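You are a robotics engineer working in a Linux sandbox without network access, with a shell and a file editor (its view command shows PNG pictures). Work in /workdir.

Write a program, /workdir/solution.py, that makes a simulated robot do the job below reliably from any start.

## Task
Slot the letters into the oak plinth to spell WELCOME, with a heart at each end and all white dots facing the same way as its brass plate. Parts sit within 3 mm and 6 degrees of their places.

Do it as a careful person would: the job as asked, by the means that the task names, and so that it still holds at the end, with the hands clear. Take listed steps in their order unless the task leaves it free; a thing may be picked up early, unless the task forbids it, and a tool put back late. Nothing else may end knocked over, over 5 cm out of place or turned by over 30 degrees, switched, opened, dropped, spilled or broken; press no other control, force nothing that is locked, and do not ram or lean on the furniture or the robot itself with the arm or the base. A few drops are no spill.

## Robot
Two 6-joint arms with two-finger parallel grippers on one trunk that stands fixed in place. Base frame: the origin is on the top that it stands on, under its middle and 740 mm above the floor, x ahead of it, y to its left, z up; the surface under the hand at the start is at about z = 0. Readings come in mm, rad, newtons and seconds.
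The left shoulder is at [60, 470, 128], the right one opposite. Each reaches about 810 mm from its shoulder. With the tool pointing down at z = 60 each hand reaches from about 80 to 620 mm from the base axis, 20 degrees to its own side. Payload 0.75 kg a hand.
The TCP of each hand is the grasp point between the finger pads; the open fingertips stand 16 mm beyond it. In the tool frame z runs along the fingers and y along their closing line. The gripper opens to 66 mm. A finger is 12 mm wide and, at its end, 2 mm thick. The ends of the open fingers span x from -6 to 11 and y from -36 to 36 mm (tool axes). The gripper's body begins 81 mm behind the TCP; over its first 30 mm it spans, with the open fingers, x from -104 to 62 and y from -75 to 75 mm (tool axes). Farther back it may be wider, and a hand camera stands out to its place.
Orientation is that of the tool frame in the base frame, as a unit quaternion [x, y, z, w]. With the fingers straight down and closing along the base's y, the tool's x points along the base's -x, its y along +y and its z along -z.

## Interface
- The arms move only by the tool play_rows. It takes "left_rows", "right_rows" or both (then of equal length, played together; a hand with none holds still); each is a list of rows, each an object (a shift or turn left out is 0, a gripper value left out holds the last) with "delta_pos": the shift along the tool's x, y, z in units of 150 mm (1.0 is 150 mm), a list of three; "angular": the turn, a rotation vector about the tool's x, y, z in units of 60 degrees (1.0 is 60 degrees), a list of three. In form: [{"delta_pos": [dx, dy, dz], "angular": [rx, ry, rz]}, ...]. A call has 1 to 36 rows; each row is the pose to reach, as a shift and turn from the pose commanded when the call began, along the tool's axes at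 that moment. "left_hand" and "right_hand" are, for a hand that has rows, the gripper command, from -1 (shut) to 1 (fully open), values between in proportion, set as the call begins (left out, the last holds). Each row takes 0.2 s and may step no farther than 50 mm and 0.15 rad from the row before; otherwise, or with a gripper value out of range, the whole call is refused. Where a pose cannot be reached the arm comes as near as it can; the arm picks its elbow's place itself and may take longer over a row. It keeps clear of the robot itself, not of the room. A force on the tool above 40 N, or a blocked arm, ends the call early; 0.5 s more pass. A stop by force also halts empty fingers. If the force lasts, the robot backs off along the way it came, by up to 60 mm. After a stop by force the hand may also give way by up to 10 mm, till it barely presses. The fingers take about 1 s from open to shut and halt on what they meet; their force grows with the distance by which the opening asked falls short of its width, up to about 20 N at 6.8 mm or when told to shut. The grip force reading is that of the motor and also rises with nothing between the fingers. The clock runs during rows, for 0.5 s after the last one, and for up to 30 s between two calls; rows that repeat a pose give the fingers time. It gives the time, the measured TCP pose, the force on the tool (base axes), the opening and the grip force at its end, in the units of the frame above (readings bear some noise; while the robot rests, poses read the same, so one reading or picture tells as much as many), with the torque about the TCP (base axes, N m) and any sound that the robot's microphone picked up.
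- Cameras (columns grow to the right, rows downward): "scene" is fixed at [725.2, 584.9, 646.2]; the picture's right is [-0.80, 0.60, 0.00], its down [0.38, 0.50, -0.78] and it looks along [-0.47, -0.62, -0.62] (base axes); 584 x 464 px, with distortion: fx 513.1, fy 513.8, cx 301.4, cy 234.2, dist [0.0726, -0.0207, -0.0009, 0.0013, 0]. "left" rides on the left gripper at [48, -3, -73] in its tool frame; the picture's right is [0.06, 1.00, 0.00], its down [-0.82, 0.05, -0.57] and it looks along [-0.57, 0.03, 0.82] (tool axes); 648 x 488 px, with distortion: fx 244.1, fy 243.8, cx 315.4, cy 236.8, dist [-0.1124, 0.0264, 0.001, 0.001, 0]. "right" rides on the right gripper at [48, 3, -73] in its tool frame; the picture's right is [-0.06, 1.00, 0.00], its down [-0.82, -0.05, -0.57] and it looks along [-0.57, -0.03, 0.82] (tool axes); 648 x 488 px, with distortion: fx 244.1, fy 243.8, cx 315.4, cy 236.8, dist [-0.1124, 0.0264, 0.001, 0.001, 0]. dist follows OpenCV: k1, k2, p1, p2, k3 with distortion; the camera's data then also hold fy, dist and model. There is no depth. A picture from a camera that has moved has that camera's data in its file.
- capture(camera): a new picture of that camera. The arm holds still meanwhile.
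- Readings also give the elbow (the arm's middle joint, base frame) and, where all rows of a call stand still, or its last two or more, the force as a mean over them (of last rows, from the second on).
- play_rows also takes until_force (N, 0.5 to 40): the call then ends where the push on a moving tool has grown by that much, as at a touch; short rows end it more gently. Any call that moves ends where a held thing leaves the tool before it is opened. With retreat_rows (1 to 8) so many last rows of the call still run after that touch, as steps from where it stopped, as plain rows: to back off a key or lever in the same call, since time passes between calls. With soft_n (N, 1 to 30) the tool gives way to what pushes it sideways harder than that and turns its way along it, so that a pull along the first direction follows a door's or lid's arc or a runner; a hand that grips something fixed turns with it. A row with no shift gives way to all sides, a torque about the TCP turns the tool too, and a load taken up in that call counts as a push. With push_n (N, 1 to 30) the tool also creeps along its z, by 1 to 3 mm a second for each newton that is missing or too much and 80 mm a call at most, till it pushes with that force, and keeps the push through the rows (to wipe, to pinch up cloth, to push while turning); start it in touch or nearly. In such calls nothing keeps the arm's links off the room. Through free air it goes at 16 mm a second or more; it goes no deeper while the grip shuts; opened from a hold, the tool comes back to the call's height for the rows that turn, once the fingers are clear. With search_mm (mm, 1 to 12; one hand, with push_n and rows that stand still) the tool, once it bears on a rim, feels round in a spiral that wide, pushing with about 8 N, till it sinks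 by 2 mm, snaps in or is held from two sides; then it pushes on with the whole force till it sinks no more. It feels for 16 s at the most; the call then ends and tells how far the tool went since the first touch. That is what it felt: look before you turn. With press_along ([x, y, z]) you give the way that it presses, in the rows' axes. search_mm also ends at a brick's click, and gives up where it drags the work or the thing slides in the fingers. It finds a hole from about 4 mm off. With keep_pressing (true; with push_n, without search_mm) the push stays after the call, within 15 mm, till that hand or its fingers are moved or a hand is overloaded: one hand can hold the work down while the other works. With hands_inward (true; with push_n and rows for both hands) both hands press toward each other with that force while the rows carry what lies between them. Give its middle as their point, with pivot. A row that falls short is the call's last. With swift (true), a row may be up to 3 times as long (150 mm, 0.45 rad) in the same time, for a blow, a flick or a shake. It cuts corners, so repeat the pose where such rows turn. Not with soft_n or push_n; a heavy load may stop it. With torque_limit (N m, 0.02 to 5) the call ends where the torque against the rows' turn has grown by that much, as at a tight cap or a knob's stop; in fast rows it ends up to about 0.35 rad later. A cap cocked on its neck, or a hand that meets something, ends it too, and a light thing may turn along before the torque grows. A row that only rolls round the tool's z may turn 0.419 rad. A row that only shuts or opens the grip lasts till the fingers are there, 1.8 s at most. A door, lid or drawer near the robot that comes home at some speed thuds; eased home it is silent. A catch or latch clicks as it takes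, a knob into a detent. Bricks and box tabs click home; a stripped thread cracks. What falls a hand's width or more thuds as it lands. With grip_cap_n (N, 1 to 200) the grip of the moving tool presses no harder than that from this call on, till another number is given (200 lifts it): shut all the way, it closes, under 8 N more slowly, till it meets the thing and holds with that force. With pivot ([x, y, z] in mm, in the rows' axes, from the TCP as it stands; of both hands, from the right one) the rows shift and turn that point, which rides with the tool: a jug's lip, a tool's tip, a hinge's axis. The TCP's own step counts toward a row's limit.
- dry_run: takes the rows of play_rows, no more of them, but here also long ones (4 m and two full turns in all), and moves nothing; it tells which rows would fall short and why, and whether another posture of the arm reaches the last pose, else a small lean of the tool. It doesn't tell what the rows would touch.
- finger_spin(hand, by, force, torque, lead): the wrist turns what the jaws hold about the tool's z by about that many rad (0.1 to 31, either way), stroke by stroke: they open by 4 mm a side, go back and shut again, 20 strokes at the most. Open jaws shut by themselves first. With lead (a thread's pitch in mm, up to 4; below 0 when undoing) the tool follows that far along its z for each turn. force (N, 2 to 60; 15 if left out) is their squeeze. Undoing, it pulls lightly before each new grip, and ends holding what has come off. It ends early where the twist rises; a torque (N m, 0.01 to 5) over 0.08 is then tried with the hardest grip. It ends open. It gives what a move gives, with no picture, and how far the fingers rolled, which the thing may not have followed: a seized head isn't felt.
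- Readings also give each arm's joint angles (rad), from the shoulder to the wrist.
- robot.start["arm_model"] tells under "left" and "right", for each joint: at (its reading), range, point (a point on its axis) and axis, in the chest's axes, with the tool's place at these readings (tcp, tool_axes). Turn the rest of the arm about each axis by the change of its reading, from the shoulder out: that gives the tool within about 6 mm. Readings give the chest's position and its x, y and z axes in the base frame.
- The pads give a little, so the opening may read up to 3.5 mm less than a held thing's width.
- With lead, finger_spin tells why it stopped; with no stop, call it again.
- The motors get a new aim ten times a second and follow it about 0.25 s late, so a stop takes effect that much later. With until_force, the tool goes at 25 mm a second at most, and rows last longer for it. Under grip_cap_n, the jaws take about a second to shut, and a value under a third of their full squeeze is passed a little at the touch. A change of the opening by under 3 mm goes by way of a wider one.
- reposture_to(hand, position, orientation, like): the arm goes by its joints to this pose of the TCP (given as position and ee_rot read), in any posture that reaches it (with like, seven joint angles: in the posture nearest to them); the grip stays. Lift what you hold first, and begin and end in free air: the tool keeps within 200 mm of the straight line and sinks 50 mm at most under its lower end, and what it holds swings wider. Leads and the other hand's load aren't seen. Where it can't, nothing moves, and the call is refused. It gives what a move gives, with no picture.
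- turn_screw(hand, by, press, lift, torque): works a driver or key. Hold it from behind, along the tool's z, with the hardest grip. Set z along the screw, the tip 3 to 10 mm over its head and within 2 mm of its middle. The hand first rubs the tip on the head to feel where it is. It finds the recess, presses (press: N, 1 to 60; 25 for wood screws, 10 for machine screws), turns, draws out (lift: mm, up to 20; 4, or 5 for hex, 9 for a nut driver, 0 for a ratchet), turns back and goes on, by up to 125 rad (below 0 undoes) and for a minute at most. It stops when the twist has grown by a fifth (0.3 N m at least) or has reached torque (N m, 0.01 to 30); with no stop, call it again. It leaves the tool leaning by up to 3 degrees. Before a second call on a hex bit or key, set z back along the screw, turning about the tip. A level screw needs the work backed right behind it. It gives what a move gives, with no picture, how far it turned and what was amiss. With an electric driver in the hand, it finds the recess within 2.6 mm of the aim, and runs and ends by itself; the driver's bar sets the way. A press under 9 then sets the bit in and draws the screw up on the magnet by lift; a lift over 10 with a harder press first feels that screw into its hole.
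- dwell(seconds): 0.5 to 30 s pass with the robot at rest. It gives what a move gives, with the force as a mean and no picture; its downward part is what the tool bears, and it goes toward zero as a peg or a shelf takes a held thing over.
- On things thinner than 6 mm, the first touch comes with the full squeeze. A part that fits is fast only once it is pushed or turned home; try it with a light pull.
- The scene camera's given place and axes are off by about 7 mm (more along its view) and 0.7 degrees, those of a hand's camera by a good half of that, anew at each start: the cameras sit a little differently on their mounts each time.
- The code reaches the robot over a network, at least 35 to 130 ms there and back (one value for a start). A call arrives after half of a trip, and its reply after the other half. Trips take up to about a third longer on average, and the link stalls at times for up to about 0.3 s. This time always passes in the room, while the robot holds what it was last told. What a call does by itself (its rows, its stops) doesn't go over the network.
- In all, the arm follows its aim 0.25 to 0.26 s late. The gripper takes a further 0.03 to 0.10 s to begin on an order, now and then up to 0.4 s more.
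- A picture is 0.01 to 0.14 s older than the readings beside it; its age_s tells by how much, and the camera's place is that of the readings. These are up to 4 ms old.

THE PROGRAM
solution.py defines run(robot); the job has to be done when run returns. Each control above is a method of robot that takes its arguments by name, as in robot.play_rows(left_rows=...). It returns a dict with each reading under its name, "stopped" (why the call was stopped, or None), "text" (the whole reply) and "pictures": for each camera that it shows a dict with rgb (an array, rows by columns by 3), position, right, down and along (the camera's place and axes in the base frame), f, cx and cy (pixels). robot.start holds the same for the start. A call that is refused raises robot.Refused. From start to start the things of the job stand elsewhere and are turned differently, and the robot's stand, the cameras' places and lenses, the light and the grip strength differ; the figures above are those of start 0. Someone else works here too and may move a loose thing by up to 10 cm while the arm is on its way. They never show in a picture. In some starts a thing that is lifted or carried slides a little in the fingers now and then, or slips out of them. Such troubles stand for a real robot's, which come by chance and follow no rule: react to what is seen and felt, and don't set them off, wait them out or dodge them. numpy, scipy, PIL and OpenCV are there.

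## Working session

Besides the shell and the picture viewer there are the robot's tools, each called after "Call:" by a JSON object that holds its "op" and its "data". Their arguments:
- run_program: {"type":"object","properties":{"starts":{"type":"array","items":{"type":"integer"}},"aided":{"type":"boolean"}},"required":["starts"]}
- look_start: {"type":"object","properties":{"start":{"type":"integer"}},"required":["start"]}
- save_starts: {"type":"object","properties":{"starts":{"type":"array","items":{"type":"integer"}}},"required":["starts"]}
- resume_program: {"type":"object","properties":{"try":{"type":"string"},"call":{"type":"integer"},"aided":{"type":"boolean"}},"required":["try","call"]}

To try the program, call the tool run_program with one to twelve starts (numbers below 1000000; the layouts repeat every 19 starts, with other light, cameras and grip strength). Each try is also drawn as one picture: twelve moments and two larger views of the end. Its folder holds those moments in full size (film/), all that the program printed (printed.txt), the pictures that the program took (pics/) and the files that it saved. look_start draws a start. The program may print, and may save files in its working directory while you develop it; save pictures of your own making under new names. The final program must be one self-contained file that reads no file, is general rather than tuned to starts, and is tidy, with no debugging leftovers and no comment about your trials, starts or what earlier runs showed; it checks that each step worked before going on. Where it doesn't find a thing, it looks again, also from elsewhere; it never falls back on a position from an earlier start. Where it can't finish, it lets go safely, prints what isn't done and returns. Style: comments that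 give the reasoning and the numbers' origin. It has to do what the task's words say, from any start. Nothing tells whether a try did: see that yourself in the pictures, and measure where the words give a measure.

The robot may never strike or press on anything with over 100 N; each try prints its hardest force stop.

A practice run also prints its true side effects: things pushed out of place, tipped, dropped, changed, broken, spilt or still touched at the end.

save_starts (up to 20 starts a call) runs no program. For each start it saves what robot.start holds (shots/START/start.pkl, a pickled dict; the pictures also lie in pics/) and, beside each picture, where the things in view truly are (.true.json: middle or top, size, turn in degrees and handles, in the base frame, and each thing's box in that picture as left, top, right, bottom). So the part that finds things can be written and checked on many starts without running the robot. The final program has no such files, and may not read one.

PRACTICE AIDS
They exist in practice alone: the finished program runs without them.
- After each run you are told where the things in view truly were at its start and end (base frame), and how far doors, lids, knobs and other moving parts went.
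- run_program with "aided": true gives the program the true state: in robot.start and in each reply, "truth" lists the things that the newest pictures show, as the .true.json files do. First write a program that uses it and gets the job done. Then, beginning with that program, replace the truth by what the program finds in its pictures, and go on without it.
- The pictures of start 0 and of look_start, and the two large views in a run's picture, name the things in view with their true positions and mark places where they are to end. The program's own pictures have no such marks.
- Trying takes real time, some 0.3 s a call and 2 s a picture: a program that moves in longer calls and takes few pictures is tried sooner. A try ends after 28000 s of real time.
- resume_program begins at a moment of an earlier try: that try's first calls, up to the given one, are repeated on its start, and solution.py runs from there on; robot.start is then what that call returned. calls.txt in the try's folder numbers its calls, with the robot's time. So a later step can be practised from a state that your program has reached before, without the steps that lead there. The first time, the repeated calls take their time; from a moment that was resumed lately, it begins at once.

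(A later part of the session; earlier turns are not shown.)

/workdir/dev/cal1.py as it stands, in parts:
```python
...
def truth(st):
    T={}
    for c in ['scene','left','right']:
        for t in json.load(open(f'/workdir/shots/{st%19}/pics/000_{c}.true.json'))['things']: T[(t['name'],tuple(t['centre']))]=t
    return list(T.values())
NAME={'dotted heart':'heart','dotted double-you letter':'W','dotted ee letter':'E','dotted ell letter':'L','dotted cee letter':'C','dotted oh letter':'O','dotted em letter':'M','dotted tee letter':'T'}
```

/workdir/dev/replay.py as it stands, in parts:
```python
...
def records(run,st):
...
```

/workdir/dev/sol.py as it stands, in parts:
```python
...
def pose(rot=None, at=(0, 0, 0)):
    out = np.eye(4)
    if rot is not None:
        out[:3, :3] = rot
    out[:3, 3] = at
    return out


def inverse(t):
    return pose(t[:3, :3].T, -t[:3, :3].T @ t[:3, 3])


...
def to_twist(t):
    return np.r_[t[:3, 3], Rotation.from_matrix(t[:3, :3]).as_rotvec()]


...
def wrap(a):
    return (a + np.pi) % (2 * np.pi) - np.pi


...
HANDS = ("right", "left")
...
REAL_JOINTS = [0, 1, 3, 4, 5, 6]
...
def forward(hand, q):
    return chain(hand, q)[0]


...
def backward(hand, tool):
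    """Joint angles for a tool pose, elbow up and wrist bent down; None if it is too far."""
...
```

```bash
cd /workdir && cat src/65_parts.py src/70_room.py dev/hooks.py dev/fc.py dev/fp.py dev/replay.py
```

```text
# ---------------------------------------------------------------------------
# Finding the parts
# ---------------------------------------------------------------------------

class Part:
    """A letter or heart at a pose."""

    def __init__(self, shape, at):
        self.shape, self.pose = shape, at
        # How surely the dots are on the face that the pose has in front; a lopsided letter shows it by its form.
        self.sure = 0.0 if shape.name in SYMMETRIC else np.inf

    def middle(self):
        return apply(self.pose, self.shape.middle)

    def box(self):
        return self.pose @ pose(at=self.shape.middle), self.shape.half

    def hides(self, eye, points):
        """Which points (base frame) it hides from an eye."""
        to_part = inverse(self.pose)
        start, ends = apply(to_part, eye), apply(to_part, points)
        return self.shape.cast(ends, unit(start - ends)) > 0

    def look_for_dots(self, view, bars, others):
        """Weighs what a view shows of the dots, and turns the pose round if they are on its back."""
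        eye = view.pose[:3, 3]
        side = np.sign(apply(inverse(self.pose), eye)[1])
        points = apply(self.pose, Shape.lift(self.shape.face_points, [side * HALF_THICK]))
        # A dot is 4 mm wide, and must cover some pixels in both directions.
        slant = side * unit(eye - points[0]) @ self.pose[:3, 1]
        width = 4 * slant * view.focal[0] / np.linalg.norm(eye - points[0])
        seen = in_sight(view, bars, points)
        if width < 1.3 or slant < 0.3 or seen.mean() < 0.5:
            return
        for part in others:
            seen &= ~part.hides(eye, points)
        colours = view.colours(view.project(points[seen]))
        if seen.mean() < 0.5 or is_paint(self.shape.colour, colours).mean() < 0.6:
            return
        # The paint's weakest colour is as strong as the rest on a dot.  Shadows leave that ratio alone.
        weak, strong = colours.T[[0, 1] if self.shape.colour == "green" else [1, 0]]
        white = (weak + 3) / (strong + 3)
        spots = (np.percentile(white, 94) - np.median(white)) / (1.001 - min(np.median(white), 1))
        # A plain face gives under 0.15, a dotted one over 0.33.
        self.sure -= side * np.clip((spots - 0.24) / 0.12, -1, 1) * min(width / 3, 1) ** 2 * seen.mean()
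        if self.sure < 0:
            self.pose, self.sure = self.pose @ pose(rot_z(np.pi)), -self.sure


def plate_evidence(view, bars, plinth, parts):
    """Above 0 if a view says that the plate is on the plinth's -y side, below 0 if on its other side."""
    eye = apply(inverse(plinth.pose), view.pose[:3, 3])
    side = np.sign(eye[1])
    eye[1] -= side * plinth.size[1] / 2
    # Pixels to a mm of the side's height.
    fineness = view.focal[0] / np.linalg.norm(eye) * side * eye[1] / np.hypot(eye[1], eye[2])
    steps = []
    # The plate is 100 x 16 mm, in the middle of the side.  Both its ends must show the same step in colour.
    for end in (-1, 1):
        means = []
        for xs in (np.arange(22, 46, 2.0), np.arange(55, 80, 2.0)):
            points = apply(plinth.pose, np.array([(end * x, side * (plinth.size[1] / 2 + 1), z)
                                                  for x in xs for z in (11, 14, 17)]))
            seen = in_sight(view, bars, points)
            for part in parts:
                seen &= ~part.hides(view.pose[:3, 3], points)
            if seen.mean() < 0.5 or fineness < 0.12:
                return 0.0
            means.append(np.log(np.median(view.colours(view.project(points[seen])), 0) + 10))
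        steps.append(means[1] - means[0])
    contrast = np.sqrt(max(steps[0] @ steps[1], 0))
    if DEBUG: print('plate', view.camera, side, round(fineness,2), round(contrast,2), steps[0], steps[1])
    return -side * np.clip((contrast - 0.14) / 0.08, -1, 1) * min(fineness / 0.5, 1) ** 2


def nearest_views(views, bars, at, count):
    """The views that show a place (a small cloud of points) best, from ways that differ."""
    middle = at.mean(0)
    ways = unit(np.array([view.pose[:3, 3] for view in views]) - middle)
    worth = np.array([in_sight(view, bars, at).mean() * view.focal[0] / np.linalg.norm(view.pose[:3, 3] - middle)
                      for view in views])
    chosen = []
    while len(chosen) < count and worth.max() > 0.12:
        chosen.append(int(np.argmax(worth)))
        worth *= 1 - 0.6 * np.maximum(ways @ ways[chosen[-1]], 0) ** 8
        worth[chosen[-1]] = 0
    return [views[k] for k in chosen]


def carve(views, bars, points, kinds):
    """For each kind of paint, the share of the views that show it at each point; 0 where they can't tell its depth."""
    hits, ways = np.zeros((len(kinds), len(points)), np.float32), np.zeros((len(kinds), len(points), 3), np.float32)
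    misses = np.zeros(len(points), np.float32)
    alive = np.arange(len(points))
    for view in views:
        some = alive[in_sight(view, bars, points[alive])]
        local = view.local(points[some])
        kind = view.kind_at(view.lens(local))
        weight = np.minimum(view.focal[0] / np.linalg.norm(local, axis=1), 1)
        misses[some] += weight * (kind <= WOODEN)
        for k, wanted in enumerate(kinds):
            hit = kind == wanted
            hits[k, some[hit]] += weight[hit]
            ways[k, some[hit]] += weight[hit, None] * unit(local[hit]) @ view.pose[:3, :3].T
        alive = alive[misses[alive] < 1.5 + hits[:, alive].max(0)]
    # Rays that run within 12 degrees of one another leave the depth open.
    crossed = np.linalg.norm(ways, axis=-1) < 0.98 * hits
    return crossed * hits / (hits + misses + 0.2)


def likeness(shape, at, views, bars):
    """The area (mm2) of paint and wood that the views show where this pose has them, less twice the area
    where they show the table; and the share of its paint that they confirm."""
    score, confirmed, paint = 0.0, 0.0, 1e-6
    corners = apply(at, shape.hull_points)
    for view in views:
        outline = view.project(corners)
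        depth = np.linalg.norm(view.local(corners.mean(0)))
        low, high = np.maximum(outline.min(0), 0), np.minimum(outline.max(0), view.size - 1)
        stride = max(1.5 * view.focal[0] / depth, 1.0)
        pixels = np.stack(np.meshgrid(*[np.arange(a, b, stride) for a, b in zip(low, high)]), -1).reshape(-1, 2)
        if len(pixels) < 10:
            continue
        relative = inverse(at) @ view.pose
        rays = view.rays(pixels)
        label, reach = shape.cast(relative[:3, 3], rays @ relative[:3, :3].T, depth=True)
        met = label > 0
        label, pixels = label[met], pixels[met]
        seen = in_sight(view, bars, apply(view.pose, rays[met] * reach[met, None]))
        label, kind = label[seen], view.kind_at(pixels[seen])
        area = (stride * depth / view.focal[0]) ** 2 * min(view.focal[0] / depth, 1)
        right = np.sum((label == PAINT) & (kind == PAINTED[shape.colour]))
        wrong = np.sum((label == PAINT) & (kind <= WOODEN))
        score += area * (right - 2 * wrong + np.sum((label == WOOD) * np.select([kind == WOODEN, kind == 0], [1, -1], -0.5)))
        confirmed, paint = confirmed + area * right, paint + area * (right + wrong)
    return score / max(len(views), 1), confirmed / paint


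def guesses(shapes, poses_of, solid, corner, cell, shifts, count):
    """The best poses of the shapes by how much of their paint lies in a carved volume.

    poses_of(shape) lists poses about the volume's middle; each is tried at all shifts (in cells).
    """
    strides = np.array(solid.strides) // solid.itemsize
    middle = corner + cell * (np.array(solid.shape) // 2) * [1, 1, 0]
    found = []
    for shape in shapes:
        poses = poses_of(shape)
        points = np.einsum("pij,nj->pni", poses[:, :3, :3], shape.paint_points) + poses[:, None, :3, 3]
        cells = np.round((points + middle - corner) / cell).astype(int) @ strides
        scores = np.array([solid.take(cells + shift @ strides, mode="clip").sum(1) for shift in shifts])
        best, kept = scores.max(0), []
        for k in np.argsort(-best):
            at = shifted(poses[k], middle + cell * shifts[scores[:, k].argmax()])
            twins = [at, at @ pose(rot_z(np.pi))][:1 + (shape.name in SYMMETRIC)]
            if all(gap(twin, earlier)[1] > 35 * DEG for twin in twins for earlier in kept):
                kept.append(at)
                found.append((best[k] * 0.97 ** len(kept), shape, at))
                if len(kept) == count:
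                    break
    return [guess[1:] for guess in sorted(found, key=lambda guess: -guess[0])[:count]]


def resting_poses(shape):
    poses = np.array([pose(rot_z(yaw)) @ rest for rest in shape.rests for yaw in np.arange(0, 360, 15) * DEG])
    poses[:, :2, 3] -= (poses[:, :3, :3] @ shape.paint_points.mean(0) + poses[:, :3, 3])[:, :2]
    return poses


def tumbled_poses(shape):
    """Poses turned every way, for a part that leans on something."""
    poses = np.array([pose(rot) for rot in Rotation.random(1500, np.random.default_rng(0)).as_matrix()])
    poses[:, :2, 3] = -(poses[:, :3, :3] @ shape.paint_points.mean(0))[:, :2]
    poses[:, 2, 3] = -(poses[:, 2, :3] @ shape.hull_points.T).min(1)
    return poses


def identify(views, bars, known, shapes, seed):
    """The part that best explains the paint round a seed, or None."""
    cell = 4.0
    corner = np.r_[seed[:2] - 22 * cell, 0.0]
    points = corner + cell * np.moveaxis(np.indices((45, 45, 34)), 0, -1)
    views = nearest_views(views, bars, seed + 25 * np.r_[np.eye(3), -np.eye(3)], 8)
    share = carve(views, bars, points.reshape(-1, 3), [PAINTED[shapes[0].colour]]).reshape(points.shape[:3])
    for part in known:
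        share[part.shape.clearance(apply(inverse(part.pose), points)) < 1] = 0
    solid = (4 * share - 2.6).clip(-1.2, 1).astype(np.float32)
    shifts = np.array([(x, y, z) for x in range(-5, 6) for y in range(-5, 6) for z in (0, 2, 4) if x * x + y * y < 30])
    best = (0.0, 0.0, None)
    for poses_of, shifts, count in ((resting_poses, shifts, 10), (tumbled_poses, shifts[(shifts % 2 == 0).all(1)], 14)):
        for shape, at in guesses(shapes, poses_of, solid, corner, cell, shifts, count):
            at, rim = fit_part(shape, at, views[:5], bars, ANY_WAY, (8, 5, 3))
            score, confirmed = likeness(shape, at, views, bars)
            if DEBUG: print('   ', shape.name, at[:3, 3].round(), at[2, :3].round(2), round(rim, 2), round(score), round(confirmed, 2))
            if confirmed > 0.8 and rim > 0.35 and score > best[0]:
                best = (score, confirmed, Part(shape, at))
        if best[1] > 0.92:
            break
    if best[2]:
        best[2].pose, best[2].rim = fit_part(best[2].shape, best[2].pose, views, bars, ANY_WAY, (3, 2, 2))
        best[2].q = best[:2]
    return best[2]

DEBUG = False
def find_parts(views, bars, known):
    """The parts, other than the known ones, that the views show."""
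    cell = 8.0
    points = np.array([-40, -664, 4]) + cell * np.moveaxis(np.indices((102, 167, 12)), 0, -1)
    found = []
    for colour, share in zip(PAINTED, carve(views, bars, points.reshape(-1, 3), list(PAINTED.values()))):
        spots = points.reshape(-1, 3)[share > 0.7]
        while True:
            parts = known + found
            for part in parts:
                spots = spots[part.shape.clearance(apply(inverse(part.pose), spots)) > 7]
            names = [name for name in SHAPES if SHAPES[name].colour == colour
                     and (WORD + (SPARE,)).count(name) > sum(part.shape.name == name for part in parts)]
            near = np.linalg.norm(spots[:, None] - spots, axis=-1) < 30
            # The smallest part fills 30 cells.
            if not names or not len(spots) or near.sum(1).max() < 10:
                break
            cluster = near[near.sum(1).argmax()]
            part = identify(views, bars, parts, [SHAPES[name] for name in names], spots[cluster].mean(0))
            if DEBUG: print('seed', spots[cluster].mean(0), cluster.sum(), part and part.shape.name)
            if part:
                found.append(part)
            else:
                spots = spots[~cluster]
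    return found


# ---------------------------------------------------------------------------
# What the arms must keep clear of
# ---------------------------------------------------------------------------

# The table ends about 700 mm to either side, and a wall may stand right there.
SIDE_LIMIT = 665.0
FRONT_LIMIT = 780.0
TRUNK_RADIUS = 48.0
# An arm's base: the plate's radius and height, then the column's.
PLATE, COLUMN = (118.0, 9.0), (72.0, 190.0)
LINK_RADIUS = 36.0
PARK = np.array([0.0, -0.2, 1.45, 0.0, 1.75, 0.0])


def box_distance(local, half):
    beyond = np.abs(local) - half
    return np.linalg.norm(np.maximum(beyond, 0), axis=-1) + np.minimum(beyond.max(-1), 0)


def fixed_clearance(points):
    """How far points are from the table, the room's sides, the trunk and the arms' bases."""
    x, y, z = np.moveaxis(points, -1, 0)
    from_waist = np.hypot(x - SHOULDER["left"][0], np.abs(y) - SHOULDER["left"][1])
    return np.minimum.reduce([z, SIDE_LIMIT - np.abs(y), FRONT_LIMIT - x, np.hypot(x, y) - TRUNK_RADIUS]
                             + [np.maximum(from_waist - radius, z - top) for radius, top in (PLATE, COLUMN)])


class Obstacles:
    """The fixed things and a set of boxes, each a pose of its middle and its half size."""

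    def __init__(self, boxes):
        self.places = np.array([at[:3, 3] for at, _ in boxes])
        self.turns = np.array([at[:3, :3] for at, _ in boxes])
        self.halves = np.array([half for _, half in boxes])

    def box_clearance(self, points, enough=40.0):
        """How far each point is from the nearest box, up to enough."""
        middle = points.mean(0)
        reach = np.linalg.norm(points - middle, axis=1).max() + enough
        out = np.full(len(points), enough)
        near = box_distance(np.einsum("ni,nij->nj", middle - self.places, self.turns), self.halves) < reach
        for place, turn, half in zip(self.places[near], self.turns[near], self.halves[near]):
            out = np.minimum(out, box_distance((points - place) @ turn, half))
        return out

    def clearance(self, points):
        return np.minimum(self.box_clearance(points), fixed_clearance(points)).min()

    def arm_clearance(self, hand, q, tool):
        """The room round the gripper's body and the links, also from the arm's own upper arm."""
        joints = chain(hand, q)[1]
        shoulder, elbow, wrist = joints[1:4]
        kink = shoulder + rot_z(MIRROR[hand] * q[0]) @ rot_y(q[1]) @ (UPPER_ARM * UP)
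        body = apply(tool, BODY_POINTS)
        upper = unit(kink - shoulder)
        along = ((body - shoulder) @ upper).clip(0, UPPER_ARM[2])
        own = np.linalg.norm(body - shoulder - along[:, None] * upper, axis=1).min()
        links = np.r_[np.linspace(wrist, elbow, 4), [kink]]
        spare = np.minimum(self.box_clearance(links, 80.0), fixed_clearance(links)).min()
        return min(self.clearance(body), min(own, spare) - LINK_RADIUS)




# ---- development only: record every call for replay ----
import pickle as _pickle, time as _time, traceback as _tb


class _Recorder:
    def __init__(self, robot):
        self._robot, self.start, self.Refused, self.log = robot, robot.start, robot.Refused, []

    def __getattr__(self, name):
        def call(**kw):
            try:
                r = getattr(self._robot, name)(**kw)
            except self.Refused as e:
                self.log.append((name, kw, e.args and str(e)))
                raise
            keep = dict(r)
            keep["pictures"] = {c: {k: v for k, v in p.items() if k != "rgb"} for c, p in (r.get("pictures") or {}).items()}
            self.log.append((name, kw, keep))
            return r
        return call


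_run = run


def run(robot):
    rec = _Recorder(robot)
    t = _time.time()
    try:
        _run(rec)
    except Exception:
        _tb.print_exc()
        print("CRASH", _tb.format_exc()[-1500:])
    _pickle.dump(dict(start=robot.start, log=rec.log), open("rec.pkl", "wb"))
    print("real", round(_time.time() - t), "cpu", round(_time.process_time()), "calls", len(rec.log))
from replay import *
def calibrate(D,V,verbose=False):
    cal=Calibration(D['start']); bars=make_bars()
    for v in V:
        if v.camera!='scene': v.mask_fingers(cal.eye(v.camera))
    for b,s in zip(bars,find_bars(bars,V[:1])):
        if s is not None: cal.put_bar(b,s,25)
    ok=[cal.absorb(v,v is V[0]) for v in V]
    if verbose: print(' '.join(f"{v.camera[0]}{'' if o else '!'}{getattr(v,'note',(0,0,0))[0]}:{getattr(v,'note',(0,0,0))[1]}/{getattr(v,'note',(0,0,0))[2]}" for v,o in zip(V,ok)))
    sp=find_bars(bars,[v for v,o in zip(V,ok) if o])
    for b,s in zip(bars,sp): cal.put_bar(b,s,5)
    for v in V:
        if v.camera!='scene': v.mask_fingers(cal.eye(v.camera))
    cal.reopen(); cal.commit(cal.fit(V,(6,4,3,2)))
    return cal,bars
if __name__=='__main__':
  for st in (19,22,24,25,26,29,30):
    D=records('010',st); V=views(D); t=time.time(); cal,bars=calibrate(D,V)
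    tb=[t for t in truth(st) if 'dotted' not in t['name']]
    print(st,round(time.time()-t,1),[ (min((b.pose[:2,3]-c['centre'][:2] for c in tb),key=np.linalg.norm)).round(1) for b in bars], [round(np.divide(*np.sum([b.agreement(v) for v in V],0)),2) for b in bars])
    pickle.dump((cal,bars,V),open(f'/tmp/cal{st}.pkl','wb'))
from replay import *
import sol
def report(st,parts,cal):
    T=[t for t in truth(st) if 'dotted' in t['name']]; tb=[t for t in truth(st) if 'oak' in t['name']][0]; off=np.r_[cal.bars[0].pose[:2,3]-tb['centre'][:2],0]
    for t in T:
        c=[p for p in parts if np.linalg.norm(p.middle()-off-t['centre'])<25]
        if not c: print('  MISSING',t['name'],t['centre']); continue
        p=c[0]; up=p.pose[2,2]>.9
        print('  ',p.shape.name.ljust(5),'' if p.shape.name==NAME[t['name']] else 'WRONG',(p.middle()-off-t['centre']).round(1),'yaw',round(wrap(heading(p.pose)-t['yaw']*DEG)/DEG,1) if up else '-',p.pose[2,:3].round(2),'low',apply(p.pose,p.shape.hull_points)[:,2].min().round(1),'rim',round(p.rim,2),np.round(p.q,2),'sure',round(p.sure,1))
if __name__=='__main__':
  for st in map(int,sys.argv[1:]):
    cal,bars,V=pickle.load(open(f'/tmp/cal{st}.pkl','rb')); t=time.time(); V=[v for v in V if v.camera!='scene']
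    parts=find_parts(V,bars,[]); print(st,len(parts),round(time.time()-t,1))
    for p in parts:
        for v in V: p.look_for_dots(v,bars,[o for o in parts if o is not p])
    report(st,parts,cal); pickle.dump(parts,open(f'/tmp/parts{st}.pkl','wb'))
from cal1 import *
import glob
from PIL import Image
def records(run,st):
    d=glob.glob(f'/workdir/runs/{run}_start{st}')[0]; D=pickle.load(open(d+'/rec.pkl','rb'))
    files=[f for f in sorted(glob.glob(d+'/pics/*.png')) if not f.split('/')[-1].startswith('000_')]
    k=0
    for name,kw,r in D['log']:
        if isinstance(r,dict):
            for c,p in r['pictures'].items():
                assert files[k].endswith(c+'.png'),(files[k],c); p['file']=files[k]; k+=1
    return D
def with_rgb(p): return dict(p,rgb=np.array(Image.open(p['file']).convert('RGB')))
def views(D):
    last=D['start']; V=[]
    for name,kw,r in D['log']:
        if name=='capture':
            c=kw['camera']; V.append(View(c,with_rgb(r['pictures'][c]),*(() if c=='scene' else (np.array(last[c+'_joint angles'])[REAL_JOINTS],last[c+'_opening']))))
        elif isinstance(r,dict) and 'left_position' in r: last=r
    return V
```

View /workdir/start0/pics/000_scene.png

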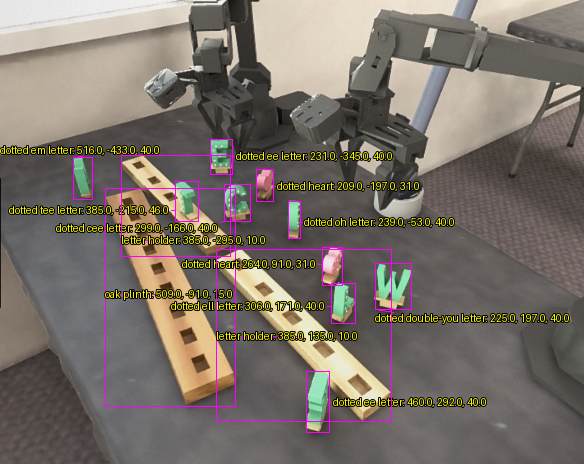

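```bash
cd /workdir && cat dev/cal1.py && cat shots/3/pics/000_scene.true.json | head -c 1500; echo; cd dev && python3 -c "
from cal1 import *
for st in range(19):
    T=truth(st)
    print(st,' | '.join(f\"{NAME.get(t['name'],t['name'][:4])[:5]} {t['centre'][0]:.0f},{t['centre'][1]:.0f},{t['centre'][2]:.0f} {t['yaw']:.0f}\" for t in T))
"
```

```text
import sys,pickle,json,time; sys.path.insert(0,'/workdir/dev')
from sol import *
np.set_printoptions(linewidth=200,suppress=True,precision=2)
def truth(st):
    T={}
    for c in ['scene','left','right']:
        for t in json.load(open(f'/workdir/shots/{st%19}/pics/000_{c}.true.json'))['things']: T[(t['name'],tuple(t['centre']))]=t
    return list(T.values())
NAME={'dotted heart':'heart','dotted double-you letter':'W','dotted ee letter':'E','dotted ell letter':'L','dotted cee letter':'C','dotted oh letter':'O','dotted em letter':'M','dotted tee letter':'T'}
{"time_s": 0.0, "things": [{"name": "oak plinth", "centre": [437.0, -123.0, 15.0], "size": [530.0, 72.0, 30.0], "yaw": 97.0, "tilt": 0, "foot_top_z": [0.0, 30.0], "box": [81, 332, 431, 424]}, {"name": "dotted heart", "centre": [117.0, -193.0, 31.0], "size": [49.0, 18.0, 63.0], "yaw": -161.0, "tilt": 0, "foot_top_z": [0.0, 63.0], "box": [271, 229, 281, 260]}, {"name": "dotted double-you letter", "centre": [401.0, 197.0, 40.0], "size": [52.0, 18.0, 79.0], "yaw": -75.0, "tilt": 0, "foot_top_z": [0.0, 79.0], "box": [450, 370, 497, 416]}, {"name": "dotted ee letter", "centre": [374.0, -435.0, 9.0], "size": [48.0, 18.0, 79.0], "yaw": 63.0, "tilt": 90, "foot_top_z": [0.0, 18.0], "box": [76, 296, 128, 333]}, {"name": "dotted ell letter", "centre": [82.0, 58.0, 40.0], "size": [48.0, 18.0, 79.0], "yaw": 76.0, "tilt": 0, "foot_top_z": [0.0, 79.0], "box": [387, 231, 412, 272]}, {"name":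 "dotted cee letter", "centre": [285.0, -185.0, 46.0], "size": [48.0, 18.0, 79.0], "yaw": 90.0, "tilt": 0, "foot_top_z": [6.0, 85.0], "box": [237, 271, 266, 307]}, {"name": "dotted oh letter", "centre": [192.0, -57.0, 23.0], "size": [48.0, 18.0, 79.0], "yaw": 175.0, "tilt": 93, "foot_top_z": [-3.0, 49.0], "box": [321, 265, 343, 301]}, {"name": "dotted em letter", "centre": [175.0, -328.0, 40.0], "size": [48.0, 18.0, 79.0], "yaw": -157.0, "tilt": 0, "foot_top_z": [0.0, 79.0], "box": [197, 224, 211, 263]}, {"name": "dotted ee letter", "centre": [215.0, 262.0, 9.0], "size": [48.0, 18.0, 79.0], "yaw": -115.0, 
0 oak  509,-91,15 80 | heart 209,-197,31 31 | W 225,197,40 -56 | E 231,-345,40 146 | L 306,171,40 -160 | C 299,-166,40 160 | O 239,-53,40 -132 | M 516,-433,40 71 | E 460,292,40 36 | heart 264,91,31 -152 | T 385,-215,46 90 | lett 385,135,10 90 | lett 385,-295,10 90
1 oak  414,-113,15 92 | heart 333,-378,31 87 | W 378,213,40 -104 | E 382,-427,40 59 | L 218,-34,40 -79 | C 224,-169,40 53 | O 220,-101,40 105 | M 361,-519,40 -30 | E 200,189,40 122 | heart 285,5,37 90 | lett 285,85,10 90 | T 285,-265,46 90 | lett 285,-345,10 90
2 oak  506,-69,15 -96 | heart 244,-197,31 138 | W 218,272,40 -165 | E 241,-350,40 173 | L 240,204,40 166 | C 290,-89,40 25 | O 395,-14,46 97 | M 469,-422,40 -126 | E 303,406,40 -56 | heart 231,44,31 136 | T 335,-215,46 90 | lett 376,145,10 97 | lett 335,-295,10 90
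3 oak  437,-123,15 97 | heart 117,-193,31 -161 | W 401,197,40 -75 | E 374,-435,9 63 | L 82,58,40 76 | C 285,-185,46 90 | O 192,-57,23 175 | M 175,-328,40 -157 | E 215,262,9 -115 | heart 126,-96,31 43 | T 285,-265,46 90 | lett 295,96,10 87 | lett 285,-345,10 90
4 oak  448,-32,15 88 | heart 201,-185,31 135 | W 203,251,40 104 | E 222,-354,40 36 | L 191,115,40 -127 | C 188,-121,40 113 | O 192,33,23 -14 | M 155,-286,40 81 | E 475,304,40 -142 | heart 362,79,31 39 | T 285,-165,46 90 | lett 285,185,10 90 | lett 285,-245,10 90
5 oak  558,-174,15 109 | heart 272,-347,31 -13 | W 493,254,25 177 | E 312,-497,22 -131 | L 305,129,9 -106 | C 316,-270,40 -145 | O 333,-43,40 113 | M 236,-507,40 -173 | E 248,199,40 131 | heart 395,9,37 91 | lett 394,89,10 91 | T 393,-277,46 90 | lett 393,-357,10 90
6 oak  511,-150,15 92 | heart 278,-281,31 66 | W 518,220,40 -6 | E 229,-322,40 -81 | L 151,27,40 -94 | C 301,-202,40 -142 | O 334,-28,40 91 | M 234,-528,40 -73 | E 285,243,9 58 | heart 265,-75,31 144 | T 385,-265,46 90 | lett 385,85,10 90 | lett 385,-345,10 90
7 oak  533,-131,15 86 | heart 282,-251,31 23 | W 489,198,40 -55 | E 260,-400,40 6 | L 287,55,22 -144 | C 245,-78,40 87 | O 304,22,40 116 | M 208,-448,40 -151 | E 441,356,40 133 | heart 449,42,31 92 | lett 385,85,10 90 | T 385,-265,46 90 | lett 385,-345,10 90
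8 oak  339,-82,15 89 | heart 101,-247,31 -101 | W 210,257,40 88 | E 99,-350,40 94 | L 146,107,40 150 | C 167,-106,40 -15 | O 99,-65,40 -18 | M 154,-344,40 160 | E 462,264,40 -150 | heart 241,61,37 88 | lett 244,141,10 88 | lett 235,-295,10 90 | T 235,-215,46 90
9 oak  531,-141,15 105 | heart 261,-267,37 84 | W 567,200,40 153 | E 376,-284,40 61 | L 239,-18,40 40 | C 392,-211,40 106 | O 319,-8,40 48 | M 522,-503,40 150 | E 467,192,40 -106 | heart 385,5,37 90 | T 269,-188,46 84 | lett 385,85,10 90 | lett 261,-267,10 84
10 oak  529,-134,15 85 | heart 269,-211,31 -92 | W 544,233,40 5 | E 225,-327,40 145 | L 450,145,9 -35 | C 329,-224,40 79 | O 274,-65,40 -15 | M 268,-439,40 105 | E 259,271,40 148 | heart 333,-33,24 -99 | lett 379,65,10 88 | T 385,-265,46 90 | lett 385,-345,10 90
11 oak  491,-92,15 80 | heart 240,-306,24 -163 | W 214,112,40 -68 | E 547,-401,40 4 | L 351,155,46 90 | C 246,-257,9 99 | O 263,-101,40 67 | M 215,-453,40 -74 | E 163,136,40 69 | heart 270,16,31 157 | lett 351,155,10 90 | T 335,-215,46 90 | lett 335,-295,10 90
12 oak  479,-99,15 82 | heart 175,-201,31 115 | W 507,238,40 -123 | E 268,-308,40 -23 | L 229,178,40 -53 | C 261,-242,40 -49 | O 222,-72,40 168 | M 227,-491,40 -149 | E 377,376,40 86 | heart 219,81,31 3 | lett 335,135,10 90 | T 335,-215,46 90 | lett 335,-295,10 90
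13 oak  477,-83,15 92 | heart 189,-229,31 133 | W 344,195,46 91 | E 228,-307,40 -112 | L 239,77,40 62 | C 241,-123,40 152 | O 348,-45,46 91 | M 403,-390,40 12 | E 227,316,40 134 | heart 213,1,31 -37 | T 335,-215,46 90 | lett 345,115,10 91 | lett 335,-295,10 90
14 oak  396,-33,15 91 | heart 327,-268,9 86 | W 54,216,40 95 | E 181,-233,40 102 | L 189,164,40 165 | C 169,-123,40 63 | O 126,13,40 124 | M 391,-411,24 -4 | E 303,337,40 -79 | heart 298,123,37 99 | T 260,-208,46 96 | lett 285,203,10 99 | lett 269,-288,10 96
15 oak  500,-77,15 83 | heart 284,-328,31 59 | W 335,215,46 90 | E 398,-379,40 -14 | L 208,182,40 -39 | C 255,-123,40 -106 | O 258,26,40 -52 | M 465,-467,40 -4 | E 438,240,40 14 | heart 335,55,37 90 | lett 335,135,10 90 | T 335,-215,46 90 | lett 335,-295,10 90
16 oak  376,-121,15 94 | heart 128,-231,31 -129 | W 262,204,46 90 | E 143,-377,49 -165 | L 168,-57,40 -66 | C 263,-146,46 89 | O 262,-36,46 90 | M 375,-460,40 -34 | E 127,300,40 101 | heart 262,44,37 90 | T 262,-226,46 89 | lett 262,124,10 90 | lett 260,-306,10 89
17 oak  416,-74,15 91 | heart 285,-295,37 90 | W 170,102,40 -21 | E 85,-350,40 170 | L 104,44,40 148 | C 340,-134,40 101 | O 233,-88,40 -85 | M 329,-543,40 -128 | E 360,266,40 -145 | heart 335,70,31 69 | T 285,-215,46 90 | lett 285,135,10 90 | lett 285,-295,10 90
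18 oak  533,-104,15 -96 | heart 385,-345,37 90 | W 340,168,40 160 | E 239,-273,40 68 | L 179,-79,40 -21 | C 385,-185,46 90 | O 271,-103,40 82 | M 537,-435,40 91 | E 256,223,40 43 | heart 413,25,37 87 | T 385,-265,46 90 | lett 417,105,10 87 | lett 385,-345,10 90
```

```bash
cd /workdir/dev && cat > t1.py <<'E'
from replay import *
D=records('010',22)
print(D['start']['chest position'] if 'chest position' in D['start'] else [k for k in D['start']])
E=[]
for name,kw,r in D['log']:
    if name in('play_rows','reposture_to') and isinstance(r,dict):
        for h in HANDS:
            if h+'_rows' in kw:
                t=pose(Rotation.from_quat(r[h+'_ee_rot']).as_matrix(),r[h+'_position'])
                q=np.array(r[h+'_joint angles'])[REAL_JOINTS]
                print(h[0],wrap(backward(h,t)-q)*1000, to_twist(inverse(forward(h,q))@t)*[1,1,1,1000,1000,1000], r[h+'_position'], r[h+'_ee_rot'])
E
python3 t1.py | head -24; cat x1.py; python3 - <<'E'
import pickle,numpy as np
np.set_printoptions(linewidth=200,suppress=True,precision=1)
m=pickle.load(open('/workdir/runs/010_start22/moves.pkl','rb'))
print(len(m), m[0])
E
```

```text
[-0.2, 0.0, 128.0]
r [-0.72 -1.06  1.62  1.74 -3.09  1.34] [-0.22  0.14  0.15 -1.58 -2.54  1.65] [332.3, -469.7, 347.6] [0.0, 0.997, 0.003, 0.079]
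l [ 0.63  0.74 -0.2  -1.2   0.89 -0.67] [ 0.02  0.06  0.17 -1.07  1.43  1.01] [332.5, 470.1, 347.0] [0.002, 0.997, 0.002, 0.076]
r [-1.85 -0.04  0.07  2.    0.56 -0.82] [ 0.37 -0.09  0.01 -1.59 -1.35  1.01] [401.4, -248.2, 218.5] [-0.706, 0.708, 0.0, 0.0]
r [-0.35 -0.24 -0.18  1.38 -0.03 -0.3 ] [-0.27 -0.1  -0.18  0.17 -1.24  0.68] [429.3, -149.9, 177.0] [-0.565, 0.732, 0.233, 0.3]
r [ 0.15 -0.83  1.09  0.42 -2.39  0.21] [-0.06  0.25 -0.04 -1.71 -1.35  0.05] [398.9, -181.3, 199.6] [0.003, 1.0, 0.001, -0.003]
r [-0.34  0.44 -1.2  -0.97 -0.46  2.49] [-0.02 -0.49 -0.13  1.35  0.26  1.77] [329.4, 0.4, 177.8] [0.732, -0.565, -0.302, -0.231]
r [ 0.38 -0.52 -0.45 -0.91  0.48  2.06] [-0.02 -0.01 -0.36 -0.82 -0.62  1.58] [210.6, -59.3, 169.2] [0.383, 0.924, -0.001, -0.001]
r [ 1.12  0.27 -0.85  0.44  2.27  2.97] [ 0.14 -0.11 -0.24  1.02  0.9   2.33] [189.2, -370.7, 204.9] [0.002, 0.965, 0.015, 0.263]
r [-0.06  0.21  0.04  1.12  1.15 -0.63] [-0.16  0.28  0.08 -1.62 -0.75 -0.41] [398.8, -459.4, 158.9] [-0.701, 0.702, -0.089, -0.091]
r [-0.25 -0.01  0.46 -0.92  0.73 -0.21] [ 0.19  0.32  0.05 -1.21  0.24  0.34] [341.3, -320.9, 199.5] [0.802, -0.463, -0.329, -0.188]
r [-0.21 -0.02  1.08  0.92 -0.05  0.83] [ 0.04  0.08  0.14 -0.19 -1.31  1.26] [570.8, -479.1, 160.1] [0.733, -0.562, -0.306, -0.233]
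r [-1.68  0.44 -0.49  0.07  1.07  0.59] [-0.01 -0.   -0.24  0.49 -0.75  1.76] [168.6, -499.5, 180.6] [-0.468, 0.802, 0.181, 0.325]
r [-1.32  0.07 -0.21  1.24  0.7   0.65] [ 0.1  -0.12 -0.04 -1.03  0.55  1.66] [334.0, -471.1, 343.5] [-0.002, 0.998, 0.001, 0.07]
l [-0.95  0.39  0.93  0.5  -1.95  2.13] [ 0.11  0.36  0.44 -0.25 -0.76 -3.07] [399.7, 249.0, 218.6] [0.706, 0.708, -0.002, -0.001]
l [ 0.16  0.04 -2.49 -1.04  3.7   3.46] [-0.59 -0.28 -0.34  2.1   0.23 -1.39] [431.2, 151.0, 177.9] [0.564, 0.734, -0.231, 0.301]
l [-1.39  0.2  -0.89  2.41  0.56  0.67] [-0.15  0.05 -0.18  1.93  1.46 -2.03] [400.0, 180.1, 199.0] [-0.002, 1.0, -0.001, -0.003]
l [ 0.15 -1.05  0.95  0.48 -0.43  0.6 ] [-0.19 -0.21 -0.2  -0.26 -0.55 -0.69] [329.2, 0.5, 178.6] [0.732, 0.563, -0.305, 0.231]
l [ 0.19  1.11 -2.08 -0.25  2.48  1.05] [ 0.04 -0.01 -0.13 -1.27 -0.86 -0.84] [209.3, 58.2, 171.6] [-0.382, 0.924, -0.003, -0.001]
l [ 1.1   0.94 -1.1  -0.95  0.68  3.97] [-0.23 -0.2  -0.22 -0.22 -0.75 -2.98] [188.8, 371.4, 203.3] [-0.003, 0.965, -0.013, 0.261]
l [-0.05  0.01 -0.53  0.72  0.83 -0.43] [-0.07 -0.05 -0.14  0.5  -0.57  0.1 ] [400.0, 460.6, 158.7] [0.699, 0.703, 0.092, -0.093]
l [-0.31  1.22 -0.48  0.68 -0.1  -1.09] [ 0.2   0.26  0.05 -0.16 -0.86  0.46] [340.0, 321.4, 199.2] [0.801, 0.462, -0.33, 0.187]
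l [ 0.51  0.67 -2.14  1.7   0.77  0.94] [-0.53  0.26 -0.03 -0.3  -0.98  1.02] [570.6, 480.1, 159.4] [0.733, 0.56, -0.306, 0.236]
l [-0.46  0.7   1.12  0.04 -0.32  0.51] [ 0.14 -0.09  0.25  0.33 -1.1  -1.73] [168.6, 499.3, 179.2] [0.468, 0.801, -0.182, 0.326]

PARK = np.array([0.0, -0.3, 1.5, 0.0, 1.8, 0.0])
SURVEY = [(400, -250, 220, 90, 0), (430, -150, 180, 75, -45), (400, -180, 200, 0, 0), (330, 0, 180, 105, -45), (210, -60, 170, -45, 0),
          (190, -370, 200, 0, -30), (400, -460, 160, 90, 15), (340, -320, 200, 120, -45), (570, -480, 160, 105, -45), (170, -500, 180, 60, -45)]
def run(robot):
    import pickle
    arms = {h: Arm(robot, h) for h in HANDS}; L=[]
    def go(a,q,tag,**kw):
        q0=a.q; way=a.follow([q],**kw); L.append(dict(h=a.hand,tag=tag,aim=a.aim.copy(),q=a.q.copy(),goal=q,way=way,q0=q0,band=a.band.copy()))
    for a in arms.values():
        q0=a.q; a.sync()
        go(a,PARK,'park')
    robot.capture(camera='scene')
    rng=np.random.default_rng(0)
    for h,a in arms.items():
        m=MIRROR[h]
        for x,y,z,yaw,tilt in SURVEY:
            q=backward(h,pose(rot_z(m*yaw*DEG)@rot_y(np.pi+tilt*DEG),(x,m*y,z)))
            go(a,q,'survey'); robot.capture(camera=h)
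        go(a,PARK,'park')
    pickle.dump(L,open('moves.pkl','wb'))
24 {'h': 'right', 'tag': 'park', 'aim': array([-0. , -0.3,  1.5,  0. ,  1.8, -0. ]), 'q': array([-0. , -0.3,  1.5,  0. ,  1.8, -0. ]), 'goal': array([ 0. , -0.3,  1.5,  0. ,  1.8,  0. ]), 'way': array([-1., -1.,  1.,  0., -1., -1.]), 'q0': array([0.9, 0.4, 0.9, 0. , 1.8, 0.9]), 'band': array([[ 0.,  0.],
       [-0.,  0.],
       [-0.,  0.],
       [ 0.,  0.],
       [-0.,  0.],
       [ 0.,  0.]])}
```

```bash
cd /workdir/dev && cat > t2.py <<'E'
from replay import *
A=[];B=[]
for st in (19,22,24,25,26,29,30):
    m=pickle.load(open(f'/workdir/runs/010_start{st}/moves.pkl','rb'))
    for k,r in enumerate(m):
        e=(r['q']-r['goal'])*1000; d=forward(r['h'],r['q'])[:3,3]-forward(r['h'],r['goal'])[:3,3]
        A.append(np.r_[e,d]); 
        if st==22: print(r['h'][0],r['way'].astype(int),e.round(0),d.round(1),((r['aim']-r['q'])*1000).round(0))
A=np.array(A); print(np.sqrt((A**2).mean(0)))
E
python3 t2.py; sed -n 1,12p ../runs/010_start22/calls.txt | cut -c1-200
```

```text
r [-1 -1  1  0 -1 -1] [ -3. -16.  -1.   5.   3.  -3.] [-4.   0.2  4.6] [  0. -21.   2.  -3.  -7.  -1.]
l [-1 -1  1 -1  1 -1] [  2. -14.  -1.  -3.   3.  -2.] [-3.5  0.   4.1] [ -5. -23.   2.   1.   1.  -2.]
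r [ 1  1 -1 -1 -1 -1] [ 4.  8. -5. -2. -3.  5.] [ 1.3  2.2 -1.5] [ 0. -7. -7.  1. -4. -7.]
r [-1 -1  1  1 -1 -1] [ 1.  5.  1. -2.  3. -5.] [-0.8  0.1 -3.3] [ -2. -35.   2.   9.  -8.  -1.]
r [ 1  1 -1 -1  1  1] [-3. -3.  6.  5.  2.  3.] [-1.2 -1.5 -0.4] [  4.  -5. -14.  -4.   0.   2.]
r [ 1  1  1  1 -1 -1] [ 3.  1.  4. -4. -4.  5.] [-1.1  0.3 -2.3] [-0. -6. -5. 11. -3. -8.]
r [ 1 -1 -1 -1  1  1] [-2.  5. -4.  3.  1. -3.] [ 0.6  0.7 -1.2] [  2. -39. -11.  -5.   1.   4.]
r [ 1 -1  1 -1 -1 -1] [  3. -27.  -3.  -0.  -3.  -3.] [-0.6 -0.6  4.8] [ -0. -11.   1.  -4.  -1.  -3.]
r [-1  1 -1  1 -1 -1] [-2. -2.  5.  6. -3. -1.] [-0.9  0.5 -1. ] [ -1.  -1. -15.   3.   2.  -3.]
r [-1  1  0  1  1 -1] [ 1.  3. -7. -8. -0.  3.] [ 1.5 -0.7 -0.3] [-3. -4. -8. 11.  5. -6.]
r [-1  1 -1  1  1  1] [  2.  10. -19.   5.   9.   8.] [0.9 0.9 0.2] [ -4. -14.   4.   5.  -4.  -5.]
r [-1 -1  1 -1 -1 -1] [  2. -23.  -1.  -8.  -3.  -3.] [-1.3  0.6  0.4] [ -6. -15.   5.   2.  -1.  -4.]
r [ 1  1 -1 -1 -1  1] [ -5.  -5.   3.   2.   3. -10.] [-1.9 -1.   0.4] [ 3. -3. -9. -0. -4.  7.]
l [ 1  1 -1  1 -1 -1] [ 2.  3. -0.  3.  1.  1.] [-0.7 -1.1 -1. ] [  1.  -2. -12.   4.  -6.  -4.]
l [-1 -1  1  1 -1 -1] [-2.  5. -1. -6. -1. -2.] [ 1.4  1.3 -2.8] [ -3. -34.   3.  10.  -5.  -2.]
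l [ 1  1 -1 -1  1  1] [-1.  2.  1.  3.  0.  1.] [-0.2  0.  -1.2] [  3.  -5. -13.   0.   1.   4.]
l [ 1  1  1  1 -1 -1] [-1.  1.  4.  3.  1. -2.] [-0.6  0.4 -1.7] [ 3. -7. -2.  5. -6. -1.]
l [ 1 -1 -1 -1  1  1] [ 2. -1. -4.  2. -3. -0.] [-0.7 -1.8  1.5] [  1. -34. -11.  -3.   4.   5.]
l [ 1 -1  1 -1 -1 -1] [  1. -27.   1.   4.  -1.  -3.] [-1.3  1.6  3. ] [ 1. -8.  0. -7. -4.  3.]
l [-1  1 -1  1 -1 -1] [-2.  2.  3. -1. -3.  5.] [ 0.1  0.7 -1.4] [ -3.  -3. -14.   2.  -1.  -3.]
l [-1  1  1  1  1 -1] [  0.   0.  -2. -10.   3.   2.] [-0.3  1.4 -0.6] [-3. -3.  1. 12.  3. -5.]
l [-1  1 -1  1  1  1] [-2.  7. -7.  7.  4. -2.] [ 0.4  0.5 -1. ] [ -1. -10.  -6.   3.  -0.   4.]
l [-1 -1  1 -1 -1 -1] [ -0. -20.   2.  -8.  -5.  -8.] [-1.4 -0.6 -0.5] [ -1. -12.   1.   4.   1.   4.]
l [ 1  1 -1 -1 -1  1] [ 0. -4.  4.  3.  3.  3.] [-1.8 -0.6 -0.2] [  2.  -1. -12.  -0.  -3.   4.]
[ 3.93 10.97  5.07  5.03  4.72  5.18  1.58  1.15  2.18]
1 0.8 s reposture_to
2 4.6 s play_rows
3 5.4 s reposture_to
4 8.8 s play_rows
5 8.9 s capture
6 13.3 s play_rows
7 13.4 s capture
8 16.6 s play_rows
9 16.7 s capture
10 21.2 s play_rows
11 21.3 s capture
12 26.3 s play_rows
```

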